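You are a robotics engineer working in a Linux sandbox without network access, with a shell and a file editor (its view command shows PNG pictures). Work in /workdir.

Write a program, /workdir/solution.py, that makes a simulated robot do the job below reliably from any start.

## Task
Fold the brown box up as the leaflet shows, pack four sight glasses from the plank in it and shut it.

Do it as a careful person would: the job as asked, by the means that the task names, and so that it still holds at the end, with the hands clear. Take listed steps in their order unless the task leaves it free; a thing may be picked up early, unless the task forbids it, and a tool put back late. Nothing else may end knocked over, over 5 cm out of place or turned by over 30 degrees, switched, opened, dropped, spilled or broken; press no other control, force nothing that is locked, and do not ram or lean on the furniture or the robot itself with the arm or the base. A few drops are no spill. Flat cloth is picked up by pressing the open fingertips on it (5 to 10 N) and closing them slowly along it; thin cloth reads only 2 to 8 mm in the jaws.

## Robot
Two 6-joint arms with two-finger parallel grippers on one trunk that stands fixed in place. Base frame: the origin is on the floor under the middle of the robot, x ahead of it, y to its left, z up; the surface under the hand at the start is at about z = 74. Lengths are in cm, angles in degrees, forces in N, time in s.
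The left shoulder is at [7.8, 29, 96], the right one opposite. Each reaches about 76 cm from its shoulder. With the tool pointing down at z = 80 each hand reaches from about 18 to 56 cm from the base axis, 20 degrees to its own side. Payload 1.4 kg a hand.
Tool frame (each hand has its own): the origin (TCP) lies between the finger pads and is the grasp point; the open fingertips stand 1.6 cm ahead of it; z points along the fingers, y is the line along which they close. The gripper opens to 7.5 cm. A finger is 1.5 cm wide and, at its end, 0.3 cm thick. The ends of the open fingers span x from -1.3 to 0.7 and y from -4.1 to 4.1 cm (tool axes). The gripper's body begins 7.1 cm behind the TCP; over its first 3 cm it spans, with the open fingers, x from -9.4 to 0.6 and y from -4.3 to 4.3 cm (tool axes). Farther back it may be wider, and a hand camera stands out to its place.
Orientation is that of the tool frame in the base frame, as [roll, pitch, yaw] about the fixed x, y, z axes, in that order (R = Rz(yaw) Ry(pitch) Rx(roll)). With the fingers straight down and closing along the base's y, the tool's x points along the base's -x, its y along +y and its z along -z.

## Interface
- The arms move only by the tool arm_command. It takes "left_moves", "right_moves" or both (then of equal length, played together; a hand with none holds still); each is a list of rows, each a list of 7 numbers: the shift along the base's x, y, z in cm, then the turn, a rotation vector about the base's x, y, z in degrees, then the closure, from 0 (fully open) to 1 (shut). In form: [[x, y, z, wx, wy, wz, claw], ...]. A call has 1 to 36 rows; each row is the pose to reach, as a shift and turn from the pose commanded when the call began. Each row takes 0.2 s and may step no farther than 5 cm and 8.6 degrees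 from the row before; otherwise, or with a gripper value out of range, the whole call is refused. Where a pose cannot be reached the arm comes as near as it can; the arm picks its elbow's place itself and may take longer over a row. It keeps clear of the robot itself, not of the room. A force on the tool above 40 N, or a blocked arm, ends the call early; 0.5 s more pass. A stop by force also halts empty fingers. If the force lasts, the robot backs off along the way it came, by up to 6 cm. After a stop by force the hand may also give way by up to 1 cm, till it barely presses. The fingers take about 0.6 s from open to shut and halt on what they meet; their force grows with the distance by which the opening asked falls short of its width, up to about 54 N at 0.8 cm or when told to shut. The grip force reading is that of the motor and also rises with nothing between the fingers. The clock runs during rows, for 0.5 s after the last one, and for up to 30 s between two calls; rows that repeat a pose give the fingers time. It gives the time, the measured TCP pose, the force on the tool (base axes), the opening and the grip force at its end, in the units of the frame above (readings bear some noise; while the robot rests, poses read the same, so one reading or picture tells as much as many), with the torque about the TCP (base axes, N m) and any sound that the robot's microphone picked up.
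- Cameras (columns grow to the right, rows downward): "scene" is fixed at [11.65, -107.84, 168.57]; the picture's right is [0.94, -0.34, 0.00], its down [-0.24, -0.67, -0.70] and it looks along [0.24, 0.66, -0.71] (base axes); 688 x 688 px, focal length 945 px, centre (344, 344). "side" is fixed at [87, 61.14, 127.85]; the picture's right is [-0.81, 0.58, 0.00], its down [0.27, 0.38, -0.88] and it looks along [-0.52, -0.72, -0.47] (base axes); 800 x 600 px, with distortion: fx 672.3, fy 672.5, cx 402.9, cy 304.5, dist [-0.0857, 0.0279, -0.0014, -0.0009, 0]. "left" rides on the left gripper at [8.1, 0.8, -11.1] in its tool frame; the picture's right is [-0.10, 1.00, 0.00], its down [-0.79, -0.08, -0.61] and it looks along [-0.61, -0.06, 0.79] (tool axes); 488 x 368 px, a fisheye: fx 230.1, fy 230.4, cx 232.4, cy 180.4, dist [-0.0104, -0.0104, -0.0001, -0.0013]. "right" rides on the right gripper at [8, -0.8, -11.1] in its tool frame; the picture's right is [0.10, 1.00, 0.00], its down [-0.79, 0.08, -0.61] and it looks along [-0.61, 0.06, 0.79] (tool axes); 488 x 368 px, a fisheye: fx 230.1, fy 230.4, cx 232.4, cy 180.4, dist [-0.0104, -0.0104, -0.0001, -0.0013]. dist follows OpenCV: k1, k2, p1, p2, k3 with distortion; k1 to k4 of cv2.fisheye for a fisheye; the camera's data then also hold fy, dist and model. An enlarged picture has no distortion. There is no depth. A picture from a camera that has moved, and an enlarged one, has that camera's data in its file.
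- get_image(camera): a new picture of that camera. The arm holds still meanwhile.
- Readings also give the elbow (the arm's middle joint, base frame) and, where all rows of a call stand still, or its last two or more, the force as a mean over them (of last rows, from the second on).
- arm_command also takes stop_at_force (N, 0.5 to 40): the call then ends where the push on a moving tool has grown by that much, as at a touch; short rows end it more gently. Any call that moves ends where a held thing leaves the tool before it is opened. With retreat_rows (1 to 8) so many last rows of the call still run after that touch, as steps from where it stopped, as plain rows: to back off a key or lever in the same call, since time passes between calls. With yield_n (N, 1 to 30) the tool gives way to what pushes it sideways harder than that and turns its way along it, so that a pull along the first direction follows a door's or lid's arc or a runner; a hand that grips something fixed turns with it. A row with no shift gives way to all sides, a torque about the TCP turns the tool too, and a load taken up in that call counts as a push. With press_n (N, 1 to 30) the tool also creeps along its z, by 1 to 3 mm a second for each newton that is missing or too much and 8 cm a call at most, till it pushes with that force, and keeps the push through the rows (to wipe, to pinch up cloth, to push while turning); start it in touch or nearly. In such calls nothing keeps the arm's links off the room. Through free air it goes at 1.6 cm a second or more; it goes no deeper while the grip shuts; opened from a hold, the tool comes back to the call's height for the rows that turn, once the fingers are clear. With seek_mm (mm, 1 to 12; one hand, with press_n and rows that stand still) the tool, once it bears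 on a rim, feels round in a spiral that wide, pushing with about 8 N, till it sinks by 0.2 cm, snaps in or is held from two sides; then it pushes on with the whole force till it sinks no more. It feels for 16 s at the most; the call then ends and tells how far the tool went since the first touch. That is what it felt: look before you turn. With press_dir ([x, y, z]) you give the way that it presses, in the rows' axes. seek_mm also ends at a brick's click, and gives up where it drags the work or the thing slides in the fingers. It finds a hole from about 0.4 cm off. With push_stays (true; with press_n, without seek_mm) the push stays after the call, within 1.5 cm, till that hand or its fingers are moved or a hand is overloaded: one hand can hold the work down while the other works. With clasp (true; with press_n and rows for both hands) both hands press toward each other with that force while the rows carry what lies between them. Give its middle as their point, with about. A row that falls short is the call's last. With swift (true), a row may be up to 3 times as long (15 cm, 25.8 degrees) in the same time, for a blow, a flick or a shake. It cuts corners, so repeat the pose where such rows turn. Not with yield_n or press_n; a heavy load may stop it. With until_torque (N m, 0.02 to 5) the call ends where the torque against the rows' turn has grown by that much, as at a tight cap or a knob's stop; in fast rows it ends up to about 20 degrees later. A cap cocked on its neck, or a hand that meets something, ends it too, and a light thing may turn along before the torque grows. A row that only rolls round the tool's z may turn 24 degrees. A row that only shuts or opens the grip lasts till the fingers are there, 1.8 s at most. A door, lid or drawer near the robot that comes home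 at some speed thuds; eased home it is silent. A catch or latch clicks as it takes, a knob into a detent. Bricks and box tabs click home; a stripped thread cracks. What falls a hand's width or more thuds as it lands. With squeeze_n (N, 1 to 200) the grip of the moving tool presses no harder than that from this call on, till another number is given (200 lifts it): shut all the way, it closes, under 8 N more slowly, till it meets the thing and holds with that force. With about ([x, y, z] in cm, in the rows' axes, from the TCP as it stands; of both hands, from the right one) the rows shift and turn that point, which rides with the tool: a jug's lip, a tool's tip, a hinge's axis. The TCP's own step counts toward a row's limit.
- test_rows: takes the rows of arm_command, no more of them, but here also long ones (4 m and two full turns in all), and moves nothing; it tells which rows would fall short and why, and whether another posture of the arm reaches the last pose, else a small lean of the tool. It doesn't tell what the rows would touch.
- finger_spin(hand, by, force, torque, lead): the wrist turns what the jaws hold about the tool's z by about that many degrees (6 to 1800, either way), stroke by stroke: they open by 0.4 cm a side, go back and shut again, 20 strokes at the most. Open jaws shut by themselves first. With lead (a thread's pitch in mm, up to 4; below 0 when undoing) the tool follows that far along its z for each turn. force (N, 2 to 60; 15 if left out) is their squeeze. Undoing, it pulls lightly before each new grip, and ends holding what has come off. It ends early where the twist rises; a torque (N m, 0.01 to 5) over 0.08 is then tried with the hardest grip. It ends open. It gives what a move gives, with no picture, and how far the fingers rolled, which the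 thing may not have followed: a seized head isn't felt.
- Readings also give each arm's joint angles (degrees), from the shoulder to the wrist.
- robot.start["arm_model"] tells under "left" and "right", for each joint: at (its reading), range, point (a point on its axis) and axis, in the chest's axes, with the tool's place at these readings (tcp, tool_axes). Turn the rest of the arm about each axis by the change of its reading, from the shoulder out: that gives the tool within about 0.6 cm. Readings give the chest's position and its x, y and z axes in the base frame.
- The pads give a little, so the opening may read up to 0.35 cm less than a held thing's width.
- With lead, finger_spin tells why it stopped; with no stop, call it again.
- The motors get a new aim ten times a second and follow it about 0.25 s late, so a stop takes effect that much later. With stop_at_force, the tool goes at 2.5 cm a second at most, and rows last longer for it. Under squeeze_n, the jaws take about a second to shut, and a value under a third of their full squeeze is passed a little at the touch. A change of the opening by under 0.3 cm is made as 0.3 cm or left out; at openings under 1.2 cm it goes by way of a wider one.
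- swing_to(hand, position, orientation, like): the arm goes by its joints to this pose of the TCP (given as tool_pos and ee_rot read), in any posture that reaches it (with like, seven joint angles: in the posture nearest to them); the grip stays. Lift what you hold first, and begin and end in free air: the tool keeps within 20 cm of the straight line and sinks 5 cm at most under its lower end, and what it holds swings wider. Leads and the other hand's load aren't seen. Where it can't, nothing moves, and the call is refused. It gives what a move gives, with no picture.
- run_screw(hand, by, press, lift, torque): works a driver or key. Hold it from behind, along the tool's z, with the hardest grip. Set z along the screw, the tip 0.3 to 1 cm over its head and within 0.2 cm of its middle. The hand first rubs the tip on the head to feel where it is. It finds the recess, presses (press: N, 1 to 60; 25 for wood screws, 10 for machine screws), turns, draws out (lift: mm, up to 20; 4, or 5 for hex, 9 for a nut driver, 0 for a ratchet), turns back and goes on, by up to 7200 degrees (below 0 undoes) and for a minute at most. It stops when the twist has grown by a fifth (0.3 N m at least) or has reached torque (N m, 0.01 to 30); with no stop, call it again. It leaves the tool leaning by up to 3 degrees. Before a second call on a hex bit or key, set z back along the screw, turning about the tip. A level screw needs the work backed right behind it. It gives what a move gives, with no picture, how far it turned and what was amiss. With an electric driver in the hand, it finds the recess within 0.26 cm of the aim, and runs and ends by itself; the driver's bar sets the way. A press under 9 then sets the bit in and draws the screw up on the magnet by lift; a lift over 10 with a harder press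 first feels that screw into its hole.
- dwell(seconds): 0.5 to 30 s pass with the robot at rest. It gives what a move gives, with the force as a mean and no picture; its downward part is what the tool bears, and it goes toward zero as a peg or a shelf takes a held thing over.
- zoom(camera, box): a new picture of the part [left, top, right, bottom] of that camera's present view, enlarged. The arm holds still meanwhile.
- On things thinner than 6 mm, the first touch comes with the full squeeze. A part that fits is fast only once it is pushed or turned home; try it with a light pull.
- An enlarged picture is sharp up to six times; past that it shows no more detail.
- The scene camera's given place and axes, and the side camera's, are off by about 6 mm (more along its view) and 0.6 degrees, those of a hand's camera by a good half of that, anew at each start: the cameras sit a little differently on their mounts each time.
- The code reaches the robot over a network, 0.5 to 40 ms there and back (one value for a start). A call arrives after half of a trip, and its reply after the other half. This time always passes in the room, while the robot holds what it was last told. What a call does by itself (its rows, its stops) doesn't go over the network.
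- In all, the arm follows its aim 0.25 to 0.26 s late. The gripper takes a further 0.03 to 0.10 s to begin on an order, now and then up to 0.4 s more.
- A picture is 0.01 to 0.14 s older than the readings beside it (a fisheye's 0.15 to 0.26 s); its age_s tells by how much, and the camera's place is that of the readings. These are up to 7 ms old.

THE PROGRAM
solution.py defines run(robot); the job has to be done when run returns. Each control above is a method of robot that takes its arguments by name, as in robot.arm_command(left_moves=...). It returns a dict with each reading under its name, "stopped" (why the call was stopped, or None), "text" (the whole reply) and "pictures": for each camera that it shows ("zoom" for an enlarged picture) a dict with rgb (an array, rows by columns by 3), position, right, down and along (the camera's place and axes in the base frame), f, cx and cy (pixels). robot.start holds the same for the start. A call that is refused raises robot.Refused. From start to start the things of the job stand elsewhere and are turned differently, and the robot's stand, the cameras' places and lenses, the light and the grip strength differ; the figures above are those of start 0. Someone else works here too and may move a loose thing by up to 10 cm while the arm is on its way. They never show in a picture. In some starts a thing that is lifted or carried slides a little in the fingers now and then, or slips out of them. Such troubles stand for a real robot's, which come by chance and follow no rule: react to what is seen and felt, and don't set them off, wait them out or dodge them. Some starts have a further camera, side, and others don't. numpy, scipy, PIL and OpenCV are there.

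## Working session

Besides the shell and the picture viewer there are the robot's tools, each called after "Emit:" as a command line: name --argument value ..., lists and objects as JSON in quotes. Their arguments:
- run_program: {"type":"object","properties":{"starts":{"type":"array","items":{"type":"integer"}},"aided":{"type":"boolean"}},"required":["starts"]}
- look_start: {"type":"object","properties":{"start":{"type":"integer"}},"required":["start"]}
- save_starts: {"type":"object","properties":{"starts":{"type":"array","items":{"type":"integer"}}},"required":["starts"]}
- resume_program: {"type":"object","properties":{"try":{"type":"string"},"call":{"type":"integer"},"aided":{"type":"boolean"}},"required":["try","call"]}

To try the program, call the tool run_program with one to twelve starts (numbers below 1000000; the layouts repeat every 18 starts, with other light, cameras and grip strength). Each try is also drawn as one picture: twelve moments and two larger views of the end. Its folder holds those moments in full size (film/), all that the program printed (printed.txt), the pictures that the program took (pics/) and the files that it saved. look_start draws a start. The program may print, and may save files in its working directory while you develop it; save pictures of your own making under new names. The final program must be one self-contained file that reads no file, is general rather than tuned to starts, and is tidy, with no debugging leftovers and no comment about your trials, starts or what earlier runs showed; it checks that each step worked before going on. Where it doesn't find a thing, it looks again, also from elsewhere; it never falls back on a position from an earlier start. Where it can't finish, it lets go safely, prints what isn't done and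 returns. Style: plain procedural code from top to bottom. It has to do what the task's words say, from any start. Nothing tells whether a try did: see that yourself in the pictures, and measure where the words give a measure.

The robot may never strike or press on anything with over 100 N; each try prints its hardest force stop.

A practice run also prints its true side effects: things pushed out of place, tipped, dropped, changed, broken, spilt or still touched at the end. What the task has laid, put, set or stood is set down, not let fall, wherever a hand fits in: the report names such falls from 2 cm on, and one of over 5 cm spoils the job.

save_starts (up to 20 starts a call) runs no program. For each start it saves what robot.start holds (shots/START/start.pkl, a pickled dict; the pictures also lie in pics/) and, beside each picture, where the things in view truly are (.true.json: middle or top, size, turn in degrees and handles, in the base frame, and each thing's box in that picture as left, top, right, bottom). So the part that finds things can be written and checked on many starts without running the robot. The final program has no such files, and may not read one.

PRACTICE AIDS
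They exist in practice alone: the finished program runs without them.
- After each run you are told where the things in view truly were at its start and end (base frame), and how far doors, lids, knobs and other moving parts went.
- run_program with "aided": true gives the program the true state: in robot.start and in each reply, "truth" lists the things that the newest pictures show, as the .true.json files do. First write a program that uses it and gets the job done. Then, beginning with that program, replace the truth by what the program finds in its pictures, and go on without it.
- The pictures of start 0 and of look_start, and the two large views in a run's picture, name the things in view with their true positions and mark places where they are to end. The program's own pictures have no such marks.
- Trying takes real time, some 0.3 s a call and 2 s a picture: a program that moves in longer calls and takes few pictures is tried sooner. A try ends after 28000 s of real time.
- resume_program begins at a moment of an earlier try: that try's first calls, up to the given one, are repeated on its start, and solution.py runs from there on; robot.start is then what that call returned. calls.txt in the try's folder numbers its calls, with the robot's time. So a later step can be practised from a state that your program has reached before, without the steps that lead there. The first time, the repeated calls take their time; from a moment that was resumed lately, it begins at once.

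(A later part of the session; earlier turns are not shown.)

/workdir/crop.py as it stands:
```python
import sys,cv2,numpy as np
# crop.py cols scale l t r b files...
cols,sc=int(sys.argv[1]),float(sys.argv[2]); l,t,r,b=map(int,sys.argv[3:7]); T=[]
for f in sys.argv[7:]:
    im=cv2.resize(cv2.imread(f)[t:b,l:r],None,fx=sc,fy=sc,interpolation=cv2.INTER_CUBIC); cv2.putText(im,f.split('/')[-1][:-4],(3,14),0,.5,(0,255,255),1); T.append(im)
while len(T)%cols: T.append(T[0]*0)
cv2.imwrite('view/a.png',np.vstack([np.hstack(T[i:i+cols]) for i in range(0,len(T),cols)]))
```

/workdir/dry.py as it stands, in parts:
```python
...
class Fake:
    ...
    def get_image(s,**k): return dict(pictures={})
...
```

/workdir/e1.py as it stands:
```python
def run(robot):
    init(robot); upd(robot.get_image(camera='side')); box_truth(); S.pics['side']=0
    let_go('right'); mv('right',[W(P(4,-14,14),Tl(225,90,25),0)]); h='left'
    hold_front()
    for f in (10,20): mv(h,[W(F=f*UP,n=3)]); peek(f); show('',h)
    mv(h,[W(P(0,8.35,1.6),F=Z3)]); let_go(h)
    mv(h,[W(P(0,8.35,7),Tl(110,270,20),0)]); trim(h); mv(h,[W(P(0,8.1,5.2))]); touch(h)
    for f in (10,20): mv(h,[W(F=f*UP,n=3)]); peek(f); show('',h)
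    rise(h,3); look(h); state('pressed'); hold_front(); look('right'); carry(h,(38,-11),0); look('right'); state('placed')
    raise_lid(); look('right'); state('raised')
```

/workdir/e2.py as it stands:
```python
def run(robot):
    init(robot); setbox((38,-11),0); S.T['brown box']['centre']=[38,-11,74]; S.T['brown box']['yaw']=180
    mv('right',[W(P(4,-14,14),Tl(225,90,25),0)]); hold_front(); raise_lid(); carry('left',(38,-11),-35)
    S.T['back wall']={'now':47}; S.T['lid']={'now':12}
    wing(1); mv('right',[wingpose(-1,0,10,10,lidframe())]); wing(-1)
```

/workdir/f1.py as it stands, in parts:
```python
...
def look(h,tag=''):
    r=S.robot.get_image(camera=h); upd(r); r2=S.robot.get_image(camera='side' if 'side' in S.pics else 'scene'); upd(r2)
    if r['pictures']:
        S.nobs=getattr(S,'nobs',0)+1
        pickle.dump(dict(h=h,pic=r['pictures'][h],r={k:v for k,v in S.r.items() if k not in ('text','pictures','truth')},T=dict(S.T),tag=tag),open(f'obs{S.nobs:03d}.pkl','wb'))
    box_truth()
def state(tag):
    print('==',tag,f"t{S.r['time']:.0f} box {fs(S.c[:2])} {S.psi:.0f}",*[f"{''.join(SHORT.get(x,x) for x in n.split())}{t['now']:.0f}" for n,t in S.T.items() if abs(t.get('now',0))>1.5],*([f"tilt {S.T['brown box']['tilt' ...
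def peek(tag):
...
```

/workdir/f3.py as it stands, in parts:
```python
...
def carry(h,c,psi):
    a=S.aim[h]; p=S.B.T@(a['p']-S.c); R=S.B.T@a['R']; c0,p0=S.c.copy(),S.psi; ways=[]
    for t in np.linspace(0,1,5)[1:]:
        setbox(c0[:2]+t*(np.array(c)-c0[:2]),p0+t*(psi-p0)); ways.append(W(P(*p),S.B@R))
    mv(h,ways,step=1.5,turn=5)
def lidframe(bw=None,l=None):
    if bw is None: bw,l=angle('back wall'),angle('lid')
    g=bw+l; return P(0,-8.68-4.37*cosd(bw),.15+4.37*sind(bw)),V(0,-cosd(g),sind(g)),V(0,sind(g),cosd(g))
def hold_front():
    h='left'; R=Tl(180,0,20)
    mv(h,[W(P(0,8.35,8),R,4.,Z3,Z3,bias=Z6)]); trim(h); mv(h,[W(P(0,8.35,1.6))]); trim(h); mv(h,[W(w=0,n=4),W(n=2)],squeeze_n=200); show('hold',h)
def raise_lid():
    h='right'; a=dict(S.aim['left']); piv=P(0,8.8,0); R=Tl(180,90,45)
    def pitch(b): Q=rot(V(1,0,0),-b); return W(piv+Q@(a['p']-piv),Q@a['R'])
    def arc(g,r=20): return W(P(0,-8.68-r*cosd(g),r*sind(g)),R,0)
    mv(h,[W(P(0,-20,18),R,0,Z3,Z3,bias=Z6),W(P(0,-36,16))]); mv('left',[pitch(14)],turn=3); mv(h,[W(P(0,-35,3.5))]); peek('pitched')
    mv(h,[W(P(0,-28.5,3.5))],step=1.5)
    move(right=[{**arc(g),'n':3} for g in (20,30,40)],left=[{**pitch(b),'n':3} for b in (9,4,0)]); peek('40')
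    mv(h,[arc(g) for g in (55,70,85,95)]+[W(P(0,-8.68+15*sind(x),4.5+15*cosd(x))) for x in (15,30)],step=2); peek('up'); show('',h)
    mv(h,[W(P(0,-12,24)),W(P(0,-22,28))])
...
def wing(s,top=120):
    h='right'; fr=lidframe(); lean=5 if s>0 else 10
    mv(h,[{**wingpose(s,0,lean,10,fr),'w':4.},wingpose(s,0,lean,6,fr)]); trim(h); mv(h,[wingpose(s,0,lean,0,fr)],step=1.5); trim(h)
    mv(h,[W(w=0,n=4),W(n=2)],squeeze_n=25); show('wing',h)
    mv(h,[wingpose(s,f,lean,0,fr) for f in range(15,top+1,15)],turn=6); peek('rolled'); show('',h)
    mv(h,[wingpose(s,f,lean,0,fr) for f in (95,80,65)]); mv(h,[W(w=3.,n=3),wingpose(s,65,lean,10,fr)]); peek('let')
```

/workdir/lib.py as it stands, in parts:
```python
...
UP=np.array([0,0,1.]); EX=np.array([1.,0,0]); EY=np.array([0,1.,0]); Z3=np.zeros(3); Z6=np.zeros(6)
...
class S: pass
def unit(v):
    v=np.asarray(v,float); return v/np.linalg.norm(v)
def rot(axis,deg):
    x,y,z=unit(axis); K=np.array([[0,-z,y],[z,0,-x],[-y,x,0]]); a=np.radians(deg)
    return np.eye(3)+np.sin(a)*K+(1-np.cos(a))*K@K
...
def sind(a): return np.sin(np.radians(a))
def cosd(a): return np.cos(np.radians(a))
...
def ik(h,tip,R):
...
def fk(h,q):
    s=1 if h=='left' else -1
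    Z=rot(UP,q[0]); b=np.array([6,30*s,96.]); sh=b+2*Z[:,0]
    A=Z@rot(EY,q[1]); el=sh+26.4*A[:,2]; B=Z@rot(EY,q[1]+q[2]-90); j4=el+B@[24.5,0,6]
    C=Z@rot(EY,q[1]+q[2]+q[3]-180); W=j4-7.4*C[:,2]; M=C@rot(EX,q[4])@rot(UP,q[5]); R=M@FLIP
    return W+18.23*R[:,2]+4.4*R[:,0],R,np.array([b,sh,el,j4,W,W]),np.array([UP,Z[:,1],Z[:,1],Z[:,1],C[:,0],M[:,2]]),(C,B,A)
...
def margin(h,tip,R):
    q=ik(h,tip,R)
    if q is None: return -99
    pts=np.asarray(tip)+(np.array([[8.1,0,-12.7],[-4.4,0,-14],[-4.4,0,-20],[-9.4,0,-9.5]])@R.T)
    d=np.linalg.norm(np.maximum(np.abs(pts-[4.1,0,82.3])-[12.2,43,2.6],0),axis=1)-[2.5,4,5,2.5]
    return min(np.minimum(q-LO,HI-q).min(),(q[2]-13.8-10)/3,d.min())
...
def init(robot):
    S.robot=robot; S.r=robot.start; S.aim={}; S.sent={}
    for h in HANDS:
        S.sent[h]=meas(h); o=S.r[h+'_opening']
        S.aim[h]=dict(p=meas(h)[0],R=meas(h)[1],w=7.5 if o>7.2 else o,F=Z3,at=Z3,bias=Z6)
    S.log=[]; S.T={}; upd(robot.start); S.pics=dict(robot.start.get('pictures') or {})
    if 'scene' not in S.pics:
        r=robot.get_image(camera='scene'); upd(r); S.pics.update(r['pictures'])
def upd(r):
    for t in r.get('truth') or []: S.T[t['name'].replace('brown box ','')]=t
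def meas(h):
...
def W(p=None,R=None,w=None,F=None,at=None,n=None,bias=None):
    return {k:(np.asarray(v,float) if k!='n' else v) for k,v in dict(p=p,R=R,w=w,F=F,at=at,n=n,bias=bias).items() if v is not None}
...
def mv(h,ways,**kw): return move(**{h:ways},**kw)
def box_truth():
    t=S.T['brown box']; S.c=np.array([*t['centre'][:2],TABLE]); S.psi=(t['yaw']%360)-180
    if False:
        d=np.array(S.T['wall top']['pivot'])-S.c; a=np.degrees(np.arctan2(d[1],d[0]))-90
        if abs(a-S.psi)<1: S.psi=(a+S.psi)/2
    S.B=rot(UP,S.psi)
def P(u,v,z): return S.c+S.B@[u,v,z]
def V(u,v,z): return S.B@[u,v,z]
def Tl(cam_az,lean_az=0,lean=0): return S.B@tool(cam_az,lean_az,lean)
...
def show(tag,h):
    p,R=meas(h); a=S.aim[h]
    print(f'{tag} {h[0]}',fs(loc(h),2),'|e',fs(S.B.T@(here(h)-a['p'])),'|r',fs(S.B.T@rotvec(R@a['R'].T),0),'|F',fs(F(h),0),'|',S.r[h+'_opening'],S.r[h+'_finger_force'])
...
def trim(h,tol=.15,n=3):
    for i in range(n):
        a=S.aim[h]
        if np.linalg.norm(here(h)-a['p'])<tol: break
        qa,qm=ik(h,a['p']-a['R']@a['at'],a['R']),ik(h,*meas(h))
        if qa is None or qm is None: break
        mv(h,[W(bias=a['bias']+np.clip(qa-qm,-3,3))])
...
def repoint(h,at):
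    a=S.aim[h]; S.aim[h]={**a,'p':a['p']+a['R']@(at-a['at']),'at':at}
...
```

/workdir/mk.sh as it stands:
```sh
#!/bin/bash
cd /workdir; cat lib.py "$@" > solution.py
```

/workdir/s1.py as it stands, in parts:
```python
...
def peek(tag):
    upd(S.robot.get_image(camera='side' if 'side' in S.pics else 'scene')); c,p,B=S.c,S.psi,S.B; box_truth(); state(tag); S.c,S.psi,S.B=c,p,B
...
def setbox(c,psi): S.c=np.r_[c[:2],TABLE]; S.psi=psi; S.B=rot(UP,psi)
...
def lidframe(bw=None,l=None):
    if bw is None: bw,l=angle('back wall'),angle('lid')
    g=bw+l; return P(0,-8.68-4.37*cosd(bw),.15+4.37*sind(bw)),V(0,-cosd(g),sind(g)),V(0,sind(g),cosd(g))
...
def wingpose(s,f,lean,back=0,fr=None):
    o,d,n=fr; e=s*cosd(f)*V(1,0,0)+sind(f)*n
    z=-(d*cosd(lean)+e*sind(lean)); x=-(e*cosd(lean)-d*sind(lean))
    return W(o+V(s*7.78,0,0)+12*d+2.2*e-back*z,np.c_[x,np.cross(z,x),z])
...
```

```bash
cd /workdir && cat > t.py <<'E'
for f in ('lib','f1','f2','f3'): exec(open(f+'.py').read())
setbox((38,-11),0)
for R in (Tl(180,90,45),Tl(150,60,45),Tl(135,45,45),Tl(180,90,30)):
    print([(ik('right',P(0,v,z),R).round().tolist(),round(margin('right',P(0,v,z),R))) for v,z in ((-36,16),(-35,3.5),(-5,20))])
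setbox((38,-11),-35); fr=lidframe(47,12)
for s,lean in ((1,5),(1,15),(-1,10),(-1,20)):
  for f in (0,60,120):
    print(s,lean,f,[(ik('right',w['p'],w['R']).round().tolist() if ik('right',w['p'],w['R']) is not None else None,round(margin('right',w['p'],w['R']))) for w in [wingpose(s,f,lean,b,fr) for b in (0,6)]])
E
python3 t.py
```

```text
[([-39.0, 65.0, 34.0, 113.0, 33.0, 49.0], -25), ([-38.0, 69.0, 55.0, 88.0, 34.0, 48.0], 0), ([2.0, 22.0, 96.0, 60.0, 45.0, -2.0], 20)]
[([-46.0, 42.0, 75.0, 79.0, 43.0, 22.0], 9), ([-45.0, 52.0, 87.0, 55.0, 43.0, 21.0], 10), ([1.0, 1.0, 124.0, 28.0, 37.0, -41.0], 18)]
[([-48.0, 31.0, 92.0, 60.0, 45.0, 5.0], 15), ([-47.0, 44.0, 103.0, 35.0, 45.0, 3.0], 8), ([4.0, -8.0, 134.0, 18.0, 28.0, -58.0], 18)]
[([-36.0, 49.0, 56.0, 94.0, 24.0, 40.0], -6), ([-35.0, 55.0, 74.0, 69.0, 24.0, 39.0], 14), ([8.0, 20.0, 92.0, 64.0, 30.0, -9.0], 22)]
1 5 0 [([-23.0, 16.0, 114.0, 48.0, 31.0, -12.0], 15), ([-28.0, 13.0, 106.0, 63.0, 31.0, -5.0], 19)]
1 5 60 [([-9.0, 7.0, 117.0, 47.0, 25.0, 33.0], 13), ([-14.0, 3.0, 108.0, 62.0, 26.0, 38.0], 17)]
1 5 120 [([-1.0, -11.0, 134.0, 39.0, 20.0, 82.0], 16), ([-6.0, -17.0, 126.0, 55.0, 22.0, 87.0], 19)]
1 15 0 [([-23.0, 26.0, 103.0, 61.0, 33.0, -5.0], 17), ([-28.0, 25.0, 92.0, 76.0, 32.0, 1.0], 12)]
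1 15 60 [([-6.0, 14.0, 107.0, 57.0, 19.0, 33.0], 16), ([-9.0, 12.0, 97.0, 71.0, 19.0, 36.0], 17)]
1 15 120 [([7.0, -10.0, 133.0, 39.0, 8.0, 75.0], 17), ([5.0, -17.0, 125.0, 55.0, 9.0, 77.0], 20)]
-1 10 0 [([72.0, -61.0, 164.0, 49.0, -18.0, 75.0], 7), ([92.0, -63.0, 152.0, 72.0, -27.0, 54.0], 12)]
-1 10 60 [([44.0, -35.0, 148.0, 44.0, -1.0, 39.0], 11), ([45.0, -42.0, 138.0, 61.0, -1.0, 39.0], 16)]
-1 10 120 [([14.0, -20.0, 140.0, 46.0, 18.0, 10.0], 11), ([8.0, -25.0, 130.0, 63.0, 20.0, 16.0], 16)]
-1 20 0 [([87.0, -46.0, 164.0, 46.0, -33.0, 57.0], 5), ([109.0, -44.0, 152.0, 72.0, -36.0, 30.0], 10)]
-1 20 60 [([51.0, -24.0, 142.0, 48.0, -9.0, 33.0], 12), ([54.0, -29.0, 132.0, 64.0, -10.0, 29.0], 17)]
-1 20 120 [([16.0, -9.0, 132.0, 53.0, 16.0, 11.0], 12), ([12.0, -13.0, 121.0, 69.0, 16.0, 15.0], 18)]
```

```bash
cd /workdir && sed -i 's/R=Tl(180,90,45)/R=Tl(150,60,45)/; s/lean,10,fr/lean,7,fr/g' f3.py && sed -i 's/(38,-11),-35/(41,-11),-35/; s/0,10,10,lidframe/0,10,7,lidframe/' e2.py && ./mk.sh f1.py f2.py f3.py e2.py; python3 dry.py 15
sed -i "s/    raise_lid(); look('right'); state('raised')/    raise_lid(); carry(h,(41,-11),-35)\n    for s in (1,-1): mv('right',[wingpose(s,0,8,8,lidframe(47,12))]); look('right'); state('raised'); wing(s)/" e1.py; ./mk.sh f1.py f2.py f3.py e1.py
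```

```text
15 []
```

Emit:
resume_program --try "054_start15" --call 487 --aided true

```text
start 15: the program crashed; ended at 565 s after 75 calls; force stops 0; side effects: sg box front is still touched; sg box inner is still touched; sg box flap is still touched; picture: runs/055_start15/film.png
truly, at the start (base frame, cm): brown box middle [43.7, -16.9, 74.1], turned -174.0 degrees; sight glass middle [48.5, 8.7, 75.8], turned 80.0 degrees; brown box inside top [43.7, -17.1, 74.3], turned -174.0 degrees; sight glass middle [32.5, 8.7, 75.8], turned 0.0 degrees; sight glass middle [56.5, 8.7, 75.8], turned 120.0 degrees; sight glass middle [40.5, 8.7, 75.8], turned 40.0 degrees; plank middle [44.5, 8.7, 74.4], turned -90.0 degrees; brown box right side middle [33.4, -18.0, 74.1], turned to 0.0 degrees (shut 90.0, open 0.0); brown box right front ear middle [32.3, -7.0, 74.1], turned to -0.0 degrees (shut 90.0, open 0.0); brown box inner wall middle [42.1, -1.3, 74.1], turned to 0.0 degrees (shut 90.0, open 0.0); brown box wall top middle [42.3, -3.7, 74.1], turned to -0.0 degrees (shut 90.0, open 0.0); brown box front wall middle [42.6, -6.2, 74.1], turned to -0.0 degrees (shut 90.0, open 0.0); brown box right back ear middle [34.5, -28.7, 74.1], turned to 0.0 degrees (shut 90.0, open 0.0); brown box back wall middle [44.8, -27.7, 74.1], turned to -0.0 degrees (shut 90.0, open 0.0); brown box left front ear middle [52.8, -4.9, 74.1], turned to -0.0 degrees (shut 90.0, open 0.0); duster middle [64.8, 21.9, 76.0], its own corners [[53.0, 22.4, 74.1], [65.1, 27.8, 74.1], [76.0, 13.9, 76.5], [72.8, 23.3, 75.8]], 21% lying open
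truly, at the end (base frame, cm): brown box middle [40.3, -10.0, 74.2], turned 140.0 degrees; sight glass middle [48.5, 8.7, 75.8], turned 80.0 degrees; brown box inside top [40.2, -10.2, 74.3], turned 140.0 degrees; sight glass middle [32.5, 8.7, 75.8], turned 0.0 degrees; sight glass middle [56.5, 8.7, 75.8], turned 120.0 degrees; sight glass middle [40.5, 8.7, 75.8], turned 40.0 degrees; brown box inner wall middle [45.5, -3.9, 76.6], turned to 112.4 degrees (shut 90.0, open 0.0); brown box front wall middle [45.9, -3.5, 76.4], turned to 90.4 degrees (shut 90.0, open 0.0); brown box wall top middle [45.7, -3.7, 78.6], turned to 67.6 degrees (shut 90.0, open 0.0); brown box right front ear middle [41.5, -0.1, 76.4], turned to 89.8 degrees (shut 90.0, open 0.0); brown box left front ear middle [49.9, -7.3, 76.4], turned to 89.8 degrees (shut 90.0, open 0.0); brown box lid flap middle [24.9, -28.1, 90.5], turned to -3.4 degrees (shut 90.0, open 0.0); brown box right side middle [34.1, -4.7, 76.3], turned to 88.0 degrees (shut 90.0, open 0.0); brown box left side middle [46.6, -15.4, 76.3], turned to 88.0 degrees (shut 90.0, open 0.0); brown box left lid wing middle [36.1, -29.4, 83.3], turned to 1.4 degrees (shut 90.0, open 0.0); plank middle [44.5, 8.7, 74.4], turned -90.0 degrees
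truly, parts that move: brown box right side turns from 90 (shut) to 0 (open) degrees: 0 at the start, 0 to 89.5 on the way, 88 at the end; brown box right front ear turns from 90 (shut) to 0 (open) degrees: -0 at the start, -0 to 104.7 on the way, 89.8 at the end; brown box inner wall turns from 90 (shut) to 0 (open) degrees: 0 at the start, 0 to 112.9 on the way, 112.4 at the end; brown box wall top turns from 90 (shut) to 0 (open) degrees: -0 at the start, -0 to 93.4 on the way, 67.6 at the end; brown box front wall turns from 90 (shut) to 0 (open) degrees: -0 at the start, -0 to 91.4 on the way, 90.4 at the end; brown box right back ear turns from 90 (shut) to 0 (open) degrees: 0 at the start, 0 to 86.4 on the way, 86.4 at the end; brown box back wall turns from 90 (shut) to 0 (open) degrees: -0 at the start, -0.7 to 29.5 on the way, 29.5 at the end; brown box left front ear turns from 90 (shut) to 0 (open) degrees: -0 at the start, -0 to 102.9 on the way, 89.8 at the end
9 8.47 1.26 |e -0.2 0.1 -0.3 |r 0 0 0 |F -3 3 13 | 0.86 38.3
== 10 t508 box 37.0 -17.7 -1 FS88 FbE80 WT70 IW108 fW90 FfE90 NfE90 NS88 NbE86
 l -0.40 8.36 4.73 |e -0.4 0.3 0.1 |r 1 1 -0 |F 1 1 17 | 0.0 39.4
== 20 t509 box 37.0 -17.8 -1 FS88 FbE80 WT70 IW108 fW90 FfE90 NfE90 NS88 NbE86
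 l -0.39 8.51 4.54 |e -0.4 0.4 -0.1 |r 1 1 -0 |F -1 2 21 | 0.0 39.3
== pressed t510 box 37.0 -17.8 -1 FS88 FbE80 WT70 IW108 fW90 FfE90 NfE90 NS88 NbE86
hold l -0.18 8.27 1.51 |e -0.2 -0.1 -0.1 |r -0 0 -0 |F 1 1 0 | 0.84 53.1
== placed t522 box 37.8 -11.5 0 FS88 FbE80 WT68 IW112 fW90 FfE90 NfE90 NS88 NbE86
== pitched t529 box 37.7 -10.1 0 FS88 FbE80 WT67 IW113 fW90 FfE90 NfE90 NS88 NbE86 tilt 11
== 40 t533 box 38.1 -10.9 0 FS88 FbE80 WT67 IW113 fW90 FfE90 NfE90 NS88 NbE86 L16 Lt2
   note {'the left forearm leant on something, up to 5 N': ''}
== up t536 box 38.0 -10.5 0 FS88 FbE80 WT68 IW112 fW90 FfE90 NfE90 NS88 NbE86 L27 Lt-17 tilt 1
 r -0.64 -1.31 17.51 |e -0.6 -0.1 0.0 |r -0 1 1 |F -2 -5 6 | 0.0 38.5
   note {'the left forearm leant on something, up to 5 N': ''}
== raised t542 box 41.4 -11.1 -34 FS88 FbE80 WT67 IW113 fW90 FfE90 NfE90 NS88 NbE86 L27 Lt-3 tilt 1
wing r 10.07 -23.64 5.69 |e 0.1 0.1 0.0 |r 0 0 -0 |F -1 1 1 | 0.07 0.0
UNREACH right 23 24 -3.3
== rolled t558 box 40.7 -9.8 -40 FS88 FbE80 WT68 IW112 fW90 FfE90 NfE90 NS88 NbE86 L8 FLw6 Lt-3
 r 7.47 -22.74 7.74 |e 0.8 0.1 0.4 |r 1 2 -2 |F 4 -6 2 | 0.0 0.0
== let t562 box 40.8 -10.2 -37 FS88 FbE80 WT68 IW112 fW90 FfE90 NfE90 NS88 NbE86 L8 Lt-3
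UNREACH right 10 16 -12.2
   note {'right hand out of reach, approached as far as the arm can': 'row 8 (row 8: joint 6 at its end (1 is at the shoulder); short by 1.5 cm and 8.0'}
Traceback (most recent call last):
  File "solution.py", line 355, in run
    for s in (1,-1): mv('right',[wingpose(s,0,8,8,lidframe(47,12))]); look('right'); state('raised'); wing(s)
                     ~~^^^^^^^^^^^^^^^^^^^^^^^^^^^^^^^^^^^^^^^^^^^^^
  File "solution.py", line 137, in mv
    def mv(h,ways,**kw): return move(**{h:ways},**kw)
                                ~~~~^^^^^^^^^^^^^^^^^
  File "solution.py", line 127, in move
    if any('reach' in k for k in extra): raise RuntimeError('reach')
                                         ^^^^^^^^^^^^^^^^^^^^^^^^^^^
RuntimeError: reach
```

```bash
cd /workdir && ls runs/055_start15/pics/*side.png | tail -9 | xargs -n1 basename | tr '\n' ' '; python3 crop.py 3 1.15 230 100 680 500 $(ls runs/055_start15/pics/*side.png | tail -7 | head -6)
```

```text
572_side.png 583_side.png 586_side.png 590_side.png 593_side.png 596_side.png 601_side.png 612_side.png 615_side.png 
```

View /workdir/view/a.png

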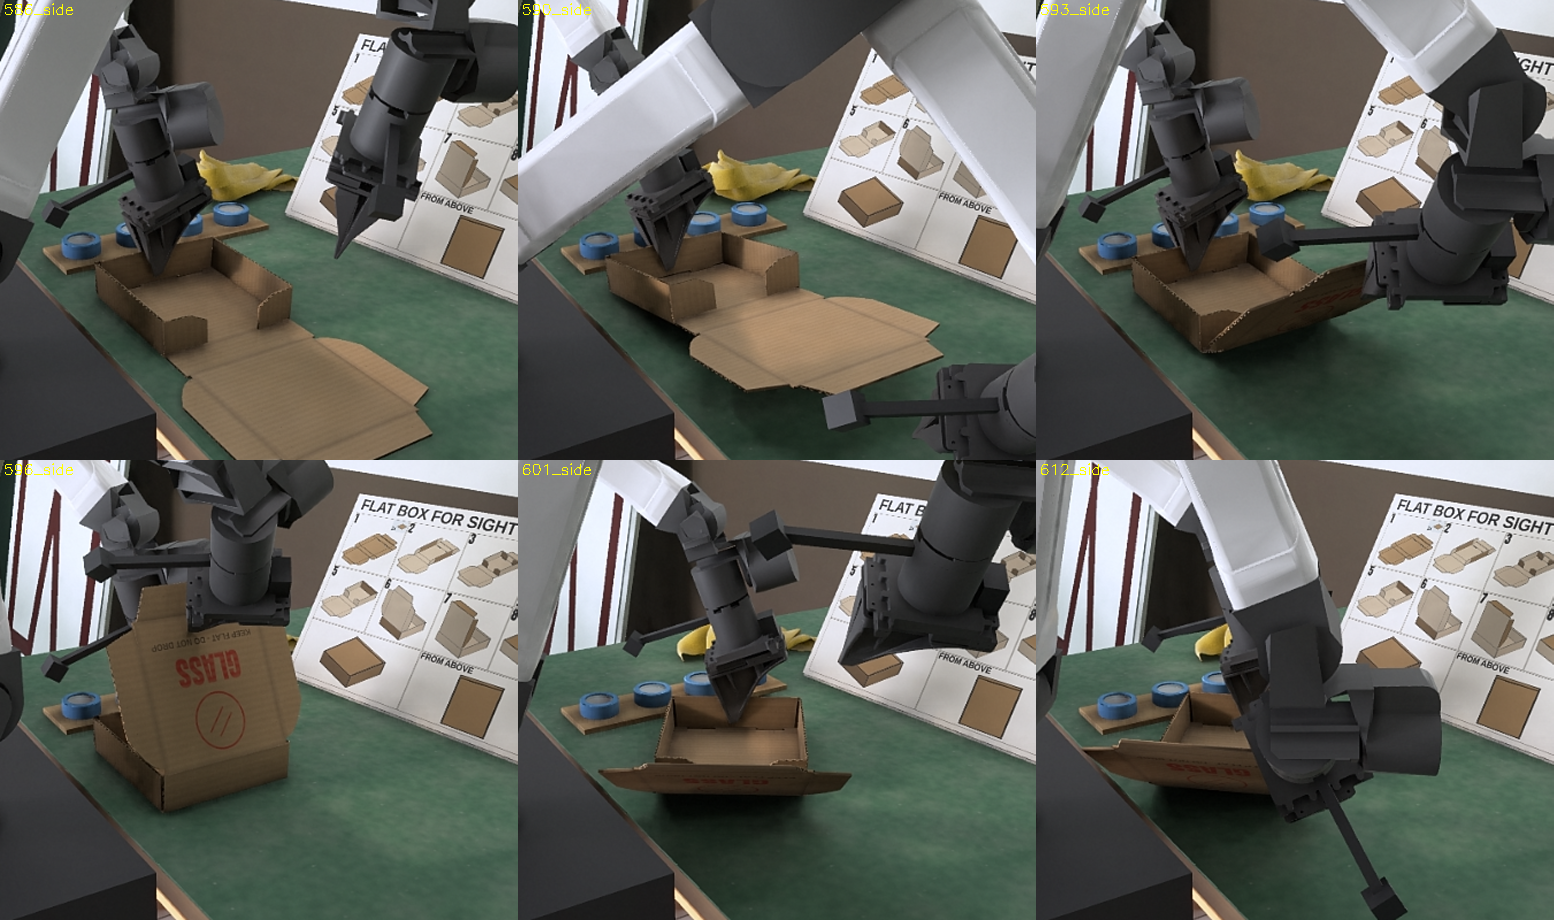

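```bash
cd /workdir
cat >> lib.py <<'E'
def go(h,p,R,w=None,via=()):
    a=S.aim[h]; q=[ik(h,a['p']-a['R']@a['at'],a['R']),*[ik(h,*x) for x in via],ik(h,p,R)]; repoint(h,Z3); ways=[]
    for a,b in zip(q,q[1:]):
        n=int(np.abs(b-a).max()/7)+1
        ways+=[W(*fk(h,a+(b-a)*k/n)[:2],w,Z3,bias=Z6) for k in range(1,n+1)]
    mv(h,ways,step=4.4,turn=8.4)
E
python3 - <<'E'
s=open('f3.py').read()
a=s.index('def lidframe'); b=s.index('def hold_front')
s=s[:a]+'''def lidframe():
    t=S.T['lid']; U=V(1,0,0); o=np.array(t['pivot']); d=np.array(t['centre'])-o; d=unit(d-(d@U)*U); o=o-((o-np.array(t['centre']))@U)*U
    return o,d,np.cross(d,U)
def tip_tray(b):
    a=S.aim['left']; piv=P(0,8.8,0); Q=rot(V(1,0,0),-b); mv('left',[W(piv+Q@(a['p']-piv),Q@a['R'])],turn=4)
'''+s[b:]
s=s.replace("for x in (15,30)]","for x in (8,16)]")
s+='''def tuck():
    h='right'; o,d,n=lidframe(); U=V(1,0,0); fr=(P(0,-13.05,.15),V(0,-1,0),UP)
    def pose(o,d,n,f,back=0,**k):
        e=d*cosd(f)+n*sind(f); z=-e; x=-U
        return W(o+16.3*d+(1.5+back)*e,np.c_[x,np.cross(z,x),z],**k)
    a=pose(o,d,n,0,6); go(h,a['p'],a['R'],4.); trim(h); mv(h,[pose(o,d,n,0)],step=1.5); trim(h); mv(h,[W(w=0,n=4),W(n=2)],squeeze_n=25); show('tuck',h)
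    g=np.degrees(np.arctan2(d[2],-d@V(0,1,0))); ways=[]
    for t in np.linspace(0,1,8)[1:]:
        x=g*(1-t); dd=V(0,-cosd(x),sind(x)); ways.append(pose(P(0,-8.68,.35)+4.37*dd,dd,np.cross(dd,U),90*t))
    mv(h,ways,step=2); peek('down'); show('',h)
    side=-np.sign(S.aim[h]['R'][:,1]@V(0,1,0)); w=5.
    def way(f,r=2.3): return W(P(0,-29.35+r*sind(f-90)-.15*cosd(f-90),.15+r*cosd(f-90)+.15*sind(f-90)),w=w,at=np.array([0,side*w/2,0]),F=V(0,-4*cosd(f-90),4*sind(f-90)))
    mv(h,[{**way(90),'n':4}]+[way(f) for f in (110,130,150,170)],step=.5,squeeze_n=200); peek('swept'); show('',h)
    mv(h,[W(F=10*UP,n=3)]); peek('pressed'); show('',h)
    mv(h,[way(140),way(100),W(P(0,-33,8),F=Z3),W(P(0,-38,18))],step=1.5); peek('let')
'''
open('f3.py','w').write(s)
E
cat > t.py <<'E'
for f in ('lib','f1','f2','f3'): exec(open(f+'.py').read())
def fr(bw,l,b):
    g=bw+l; Q=rot(V(1,0,0),-b); piv=P(0,8.8,0); o=P(0,-8.68-4.37*cosd(bw),.15+4.37*sind(bw))
    return piv+Q@(o-piv),Q@V(0,-cosd(g),sind(g)),Q@V(0,sind(g),cosd(g))
for b in (0,20,35,50):
  for x,y in ((38,-11),(42,-11),(42,-19)):
    t=''
    for psi in (-45,-30,-15,0):
        setbox((x,y),psi); t+=f' |{psi}:'; f0=fr(35,3,b); Q=rot(V(1,0,0),-b)
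        for s in (1,-1):
            t+=' %.0f(%d)'%max((min(margin('right',w['p'],w['R']) for f in range(0,126,25) for w in [wingpose(s,f,lean,k,f0) for k in (0,6*(f<70))]),lean) for lean in (0,10,20,30))
        t+=' L%.0f'%margin('left',P(0,8.35,1.6),Q@Tl(180,0,20))
    print(b,x,y,t)
E
python3 t.py; grep -n "" runs/055_start15/calls.txt | sed -n '528,545p' | cut -d: -f2 | tr '\n' ';'
```

```text
0 38 -11  |-45: 5(20) -1(30) L16 |-30: 7(10) -34(20) L13 |-15: -13(10) -40(30) L10 |0: -99(30) -51(20) L7
0 42 -11  |-45: 8(20) -0(20) L10 |-30: 10(10) -36(30) L14 |-15: -21(0) -52(20) L14 |0: -99(30) -54(10) L11
0 42 -19  |-45: 6(10) -17(30) L-99 |-30: -10(10) -28(30) L-99 |-15: -99(30) -49(20) L5 |0: -99(30) -51(30) L8
20 38 -11  |-45: 15(0) 14(0) L14 |-30: 15(0) 13(10) L15 |-15: 2(0) -10(30) L11 |0: -99(30) -47(20) L7
20 42 -11  |-45: 17(0) 14(0) L7 |-30: 14(0) 11(20) L16 |-15: -5(0) -29(30) L15 |0: -99(30) -51(20) L11
20 42 -19  |-45: 16(0) 13(10) L-99 |-30: 3(0) -2(30) L7 |-15: -99(30) -48(20) L15 |0: -99(30) -53(0) L11
35 38 -11  |-45: 2(0) 7(0) L12 |-30: -6(0) 4(0) L16 |-15: -99(30) -5(20) L11 |0: -99(30) -31(30) L7
35 42 -11  |-45: -1(0) 8(0) L3 |-30: -17(0) 6(0) L17 |-15: -99(30) -9(20) L15 |0: -99(30) -39(30) L11
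35 42 -19  |-45: -5(0) 5(0) L-99 |-30: -99(30) -5(10) L10 |-15: -99(30) -27(30) L15 |0: -99(30) -49(0) L11
50 38 -11  |-45: -99(30) -99(30) L9 |-30: -99(30) -27(0) L17 |-15: -99(30) -22(0) L12 |0: -99(30) -20(10) L7
50 42 -11  |-45: -99(30) -99(30) L-99 |-30: -99(30) -99(30) L16 |-15: -99(30) -27(0) L16 |0: -99(30) -27(0) L11
50 42 -19  |-45: -99(30) -30(0) L-99 |-30: -99(30) -22(0) L11 |-15: -99(30) -20(0) L16 |0: -99(30) -38(20) L11
528 520.2 s arm_command;529 520.2 s get_image;530 520.2 s get_image;531 522.4 s arm_command;532 522.4 s get_image;533 522.4 s get_image;534 526.2 s arm_command;535 527.7 s arm_command;536 529.0 s arm_command;537 529.1 s get_image;538 530.6 s arm_command;539 533.0 s arm_command;540 533.0 s get_image;541 536.5 s arm_command;542 536.5 s get_image;543 538.7 s arm_command;544 540.9 s arm_command;545 542.0 s arm_command;
```

```bash
cd /workdir && sed -i 's/lean=5 if s>0 else 10/lean=3/' f3.py && cat > e1.py <<'E'
def run(robot):
    init(robot); upd(robot.get_image(camera='side')); box_truth(); S.pics['side']=0; S.aim['left']['w']=0.; h='left'
    raise_lid(); carry(h,(40,-11),-35); tip_tray(20)
    for s in (1,-1):
        look('right'); state('raised'); a=wingpose(s,0,3,8,lidframe()); go('right',a['p'],a['R'],4.); look('right'); print(lidframe()[1]); wing(s)
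    mv('right',[W(S.aim['right']['p']+4*UP)]); tip_tray(-20); go('right',P(0,-24,28),Tl(200,90,15)); carry(h,(39,-11),-10); look('right'); state('wings'); tuck(); look('right'); state('tuck')
E
./mk.sh f1.py f2.py f3.py e1.py
```

```text
(no output)
```

Emit:
resume_program --try "055_start15" --call 533 --aided true

```text
start 15: the program crashed; ended at 543 s after 16 calls; force stops 0; side effects: sg box front is still touched; sg box inner is still touched; picture: runs/056_start15/film.png
truly, at the start (base frame, cm): brown box middle [43.7, -16.9, 74.1], turned -174.0 degrees; sight glass middle [48.5, 8.7, 75.8], turned 80.0 degrees; brown box inside top [43.7, -17.1, 74.3], turned -174.0 degrees; sight glass middle [32.5, 8.7, 75.8], turned 0.0 degrees; sight glass middle [56.5, 8.7, 75.8], turned 120.0 degrees; sight glass middle [40.5, 8.7, 75.8], turned 40.0 degrees; plank middle [44.5, 8.7, 74.4], turned -90.0 degrees; brown box right side middle [33.4, -18.0, 74.1], turned to 0.0 degrees (shut 90.0, open 0.0); brown box right front ear middle [32.3, -7.0, 74.1], turned to -0.0 degrees (shut 90.0, open 0.0); brown box inner wall middle [42.1, -1.3, 74.1], turned to 0.0 degrees (shut 90.0, open 0.0); brown box wall top middle [42.3, -3.7, 74.1], turned to -0.0 degrees (shut 90.0, open 0.0); brown box front wall middle [42.6, -6.2, 74.1], turned to -0.0 degrees (shut 90.0, open 0.0); brown box right back ear middle [34.5, -28.7, 74.1], turned to 0.0 degrees (shut 90.0, open 0.0); brown box back wall middle [44.8, -27.7, 74.1], turned to -0.0 degrees (shut 90.0, open 0.0); brown box left front ear middle [52.8, -4.9, 74.1], turned to -0.0 degrees (shut 90.0, open 0.0); duster middle [64.8, 21.9, 76.0], its own corners [[53.0, 22.4, 74.1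], [65.1, 27.8, 74.1], [76.0, 13.9, 76.5], [72.8, 23.3, 75.8]], 21% lying open
truly, at the end (base frame, cm): brown box middle [40.4, -9.5, 77.0], turned 146.0 degrees; sight glass middle [48.5, 8.7, 75.8], turned 80.0 degrees; brown box inside top [40.3, -9.6, 77.2], turned 146.0 degrees; sight glass middle [32.5, 8.7, 75.8], turned 0.0 degrees; sight glass middle [56.5, 8.7, 75.8], turned 120.0 degrees; sight glass middle [40.5, 8.7, 75.8], turned 40.0 degrees; brown box inner wall middle [45.1, -2.6, 76.9], turned to 109.1 degrees (shut 90.0, open 0.0); brown box front wall middle [45.4, -2.2, 76.5], turned to 89.9 degrees (shut 90.0, open 0.0); brown box wall top middle [45.6, -1.9, 78.8], turned to 71.1 degrees (shut 90.0, open 0.0); brown box right front ear middle [40.7, 0.7, 76.7], turned to 89.6 degrees (shut 90.0, open 0.0); plank middle [44.5, 8.7, 74.4], turned -90.0 degrees; brown box right side middle [34.0, -4.4, 79.1], turned to 88.2 degrees (shut 90.0, open 0.0); brown box left side middle [47.5, -13.7, 79.1], turned to 88.2 degrees (shut 90.0, open 0.0); brown box lid flap middle [27.8, -28.0, 96.2], turned to 1.3 degrees (shut 90.0, open 0.0); brown box left lid wing middle [38.5, -28.8, 88.2], turned to 1.3 degrees (shut 90.0, open 0.0); brown box right back ear middle [31.4, -12.4, 81.7], turned to 85.5 degrees (shut 90.0, open 0.0)
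truly, parts that move: brown box right side turns from 90 (shut) to 0 (open) degrees: 0 at the start, 0 to 88.3 on the way, 88.2 at the end; brown box right front ear turns from 90 (shut) to 0 (open) degrees: -0 at the start, -0 to 90 on the way, 89.6 at the end; brown box inner wall turns from 90 (shut) to 0 (open) degrees: 0 at the start, 0 to 112.3 on the way, 109.1 at the end; brown box wall top turns from 90 (shut) to 0 (open) degrees: -0 at the start, -0 to 72.1 on the way, 71.1 at the end; brown box front wall turns from 90 (shut) to 0 (open) degrees: -0 at the start, -0 to 90.6 on the way, 89.9 at the end; brown box right back ear turns from 90 (shut) to 0 (open) degrees: 0 at the start, 0 to 85.7 on the way, 85.5 at the end; brown box back wall turns from 90 (shut) to 0 (open) degrees: -0 at the start, -0.2 to 4.9 on the way, 4.9 at the end; brown box left front ear turns from 90 (shut) to 0 (open) degrees: -0 at the start, -0 to 89.8 on the way, 89.6 at the end
== pitched t529 box 37.6 -10.1 0 IW109 fW90 WT71 NfE90 FfE90 NS88 FS88 tilt 11
== 40 t533 box 38.1 -10.7 0 IW109 fW90 WT72 NfE90 FfE90 NS88 FS88 L32 Lt2 tilt 1
== up t537 box 37.9 -10.6 0 IW109 fW90 WT72 NfE90 FfE90 NS88 FS88 L90 tilt 1
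 r -0.53 -4.53 18.98 |e -0.5 0.0 0.1 |r 0 1 1 |F 2 -1 0 | 0.0 38.4
== raised t542 box 40.4 -9.5 -34 IW109 fW90 WT71 NfE90 FfE90 NS88 FS88 L90 NbE86 tilt 17
Traceback (most recent call last):
  File "solution.py", line 372, in run
    look('right'); state('raised'); a=wingpose(s,0,3,8,lidframe()); go('right',a['p'],a['R'],4.); look('right'); print(lidframe()[1]); wing(s)
                                                                    ~~^^^^^^^^^^^^^^^^^^^^^^^^^^
  File "solution.py", line 214, in go
    n=int(np.abs(b-a).max()/7)+1
                 ~^~
TypeError: unsupported operand type(s) for -: 'NoneType' and 'float'
```

```bash
cd /workdir
python3 - <<'E'
s=open('lib.py').read()
s=s.replace("S.T[t['name'].replace('brown box ','')]=t","S.T[t['name'].replace('brown box ','')]={**t,'when':S.r['time']}")
open('lib.py','w').write(s)
s=open('f1.py').read()
s=s.replace("""{t['now']:.0f}" for n,t in S.T.items() if abs(t.get('now',0))>1.5]""","""{t['now']:.0f}" for n,t in S.T.items() if abs(t.get('now',0))>1.5 and t.get('when')==S.r['time'] and n not in S.quiet]""")
s="S.quiet=()\n"+s
open('f1.py','w').write(s)
s=open('f3.py').read()
a=s.index('def lidframe'); b=s.index('def tip_tray')
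s=s[:a]+'''def lidframe():
    t,k=S.T['lid'],S.T['lid flap']; U=V(1,0,0)
    if k['when']>t['when']: d=rot(U,k['now'])@unit(np.array(k['centre'])-k['pivot']); d=unit(d-(d@U)*U); o=np.array(k['pivot'])-16.3*d
    else: o=np.array(t['pivot']); d=np.array(t['centre'])-o; d=unit(d-(d@U)*U)
    return o,d,np.cross(d,U)
'''+s[b:]
open('f3.py','w').write(s)
E
sed -i "s/^    raise_lid(); carry(h,(40,-11),-35); tip_tray(20)/    S.quiet=('inner wall','wall top','front wall','left front ear','right front ear','left side','right side')/" e1.py; ./mk.sh f1.py f2.py f3.py e1.py; tail -4 runs/056_start15/calls.txt
```

```text
546 540.8 s arm_command
547 542.5 s arm_command
548 542.5 s get_image
549 542.6 s get_image
```

Emit:
resume_program --try "056_start15" --call 549 --aided true

```text
start 15: the program crashed; ended at 543 s after 4 calls; force stops 0; side effects: sg box front is still touched; sg box inner is still touched; picture: runs/057_start15/film.png
truly, at the start (base frame, cm): brown box middle [43.7, -16.9, 74.1], turned -174.0 degrees; sight glass middle [48.5, 8.7, 75.8], turned 80.0 degrees; brown box inside top [43.7, -17.1, 74.3], turned -174.0 degrees; sight glass middle [32.5, 8.7, 75.8], turned 0.0 degrees; sight glass middle [56.5, 8.7, 75.8], turned 120.0 degrees; sight glass middle [40.5, 8.7, 75.8], turned 40.0 degrees; plank middle [44.5, 8.7, 74.4], turned -90.0 degrees; brown box right side middle [33.4, -18.0, 74.1], turned to 0.0 degrees (shut 90.0, open 0.0); brown box right front ear middle [32.3, -7.0, 74.1], turned to -0.0 degrees (shut 90.0, open 0.0); brown box inner wall middle [42.1, -1.3, 74.1], turned to 0.0 degrees (shut 90.0, open 0.0); brown box wall top middle [42.3, -3.7, 74.1], turned to -0.0 degrees (shut 90.0, open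 0.0); brown box front wall middle [42.6, -6.2, 74.1], turned to -0.0 degrees (shut 90.0, open 0.0); brown box right back ear middle [34.5, -28.7, 74.1], turned to 0.0 degrees (shut 90.0, open 0.0); brown box back wall middle [44.8, -27.7, 74.1], turned to -0.0 degrees (shut 90.0, open 0.0); brown box left front ear middle [52.8, -4.9, 74.1], turned to -0.0 degrees (shut 90.0, open 0.0); duster middle [64.8, 21.9, 76.0], its own corners [[53.0, 22.4, 74.1], [65.1, 27.8, 74.1], [76.0, 13.9, 76.5], [72.8, 23.3, 75.8]], 21% lying open
truly, at the end (base frame, cm): brown box middle [40.4, -9.5, 77.0], turned 146.0 degrees; sight glass middle [48.5, 8.7, 75.8], turned 80.0 degrees; brown box inside top [40.3, -9.6, 77.2], turned 146.0 degrees; sight glass middle [32.5, 8.7, 75.8], turned 0.0 degrees; sight glass middle [56.5, 8.7, 75.8], turned 120.0 degrees; sight glass middle [40.5, 8.7, 75.8], turned 40.0 degrees; brown box inner wall middle [45.1, -2.6, 76.9], turned to 109.1 degrees (shut 90.0, open 0.0); brown box front wall middle [45.4, -2.2, 76.5], turned to 89.9 degrees (shut 90.0, open 0.0); brown box wall top middle [45.6, -1.9, 78.7], turned to 71.1 degrees (shut 90.0, open 0.0); brown box right front ear middle [40.7, 0.7, 76.7], turned to 89.6 degrees (shut 90.0, open 0.0); plank middle [44.5, 8.7, 74.4], turned -90.0 degrees; brown box right side middle [34.0, -4.4, 79.1], turned to 88.2 degrees (shut 90.0, open 0.0); brown box left side middle [47.5, -13.7, 79.0], turned to 88.2 degrees (shut 90.0, open 0.0); brown box lid flap middle [27.8, -28.0, 96.2], turned to 1.3 degrees (shut 90.0, open 0.0); brown box left lid wing middle [38.5, -28.8, 88.2], turned to 1.3 degrees (shut 90.0, open 0.0); brown box right back ear middle [31.4, -12.4, 81.7], turned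 to 85.5 degrees (shut 90.0, open 0.0)
truly, parts that move: brown box right side turns from 90 (shut) to 0 (open) degrees: 0 at the start, 0 to 88.2 on the way, 88.2 at the end; brown box right front ear turns from 90 (shut) to 0 (open) degrees: -0 at the start, -0 to 89.8 on the way, 89.6 at the end; brown box inner wall turns from 90 (shut) to 0 (open) degrees: 0 at the start, 0 to 112.3 on the way, 109.1 at the end; brown box wall top turns from 90 (shut) to 0 (open) degrees: -0 at the start, -0 to 71.6 on the way, 71.1 at the end; brown box front wall turns from 90 (shut) to 0 (open) degrees: -0 at the start, -0 to 90.4 on the way, 89.9 at the end; brown box right back ear turns from 90 (shut) to 0 (open) degrees: 0 at the start, 0 to 85.6 on the way, 85.5 at the end; brown box back wall turns from 90 (shut) to 0 (open) degrees: -0 at the start, -0 to -0 on the way, -0 at the end; brown box left front ear turns from 90 (shut) to 0 (open) degrees: -0 at the start, -0 to 89.8 on the way, 89.6 at the end
== raised t543 box 40.4 -9.5 -34 NbE86 tilt 17
Traceback (most recent call last):
  File "solution.py", line 375, in run
    look('right'); state('raised'); a=wingpose(s,0,3,8,lidframe()); go('right',a['p'],a['R'],4.); look('right'); print(lidframe()[1]); wing(s)
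                                                       ~~~~~~~~^^
  File "solution.py", line 328, in lidframe
    t,k=S.T['lid'],S.T['lid flap']; U=V(1,0,0)
        ~~~^^^^^^^
KeyError: 'lid'
```

```bash
cd /workdir && sed -i "s/t,k=S.T\['lid'\],S.T\['lid flap'\]/t,k=S.T.get('lid',{'when':0}),S.T.get('lid flap',{'when':0})/" f3.py; ./mk.sh f1.py f2.py f3.py e1.py
```

```text
(no output)
```

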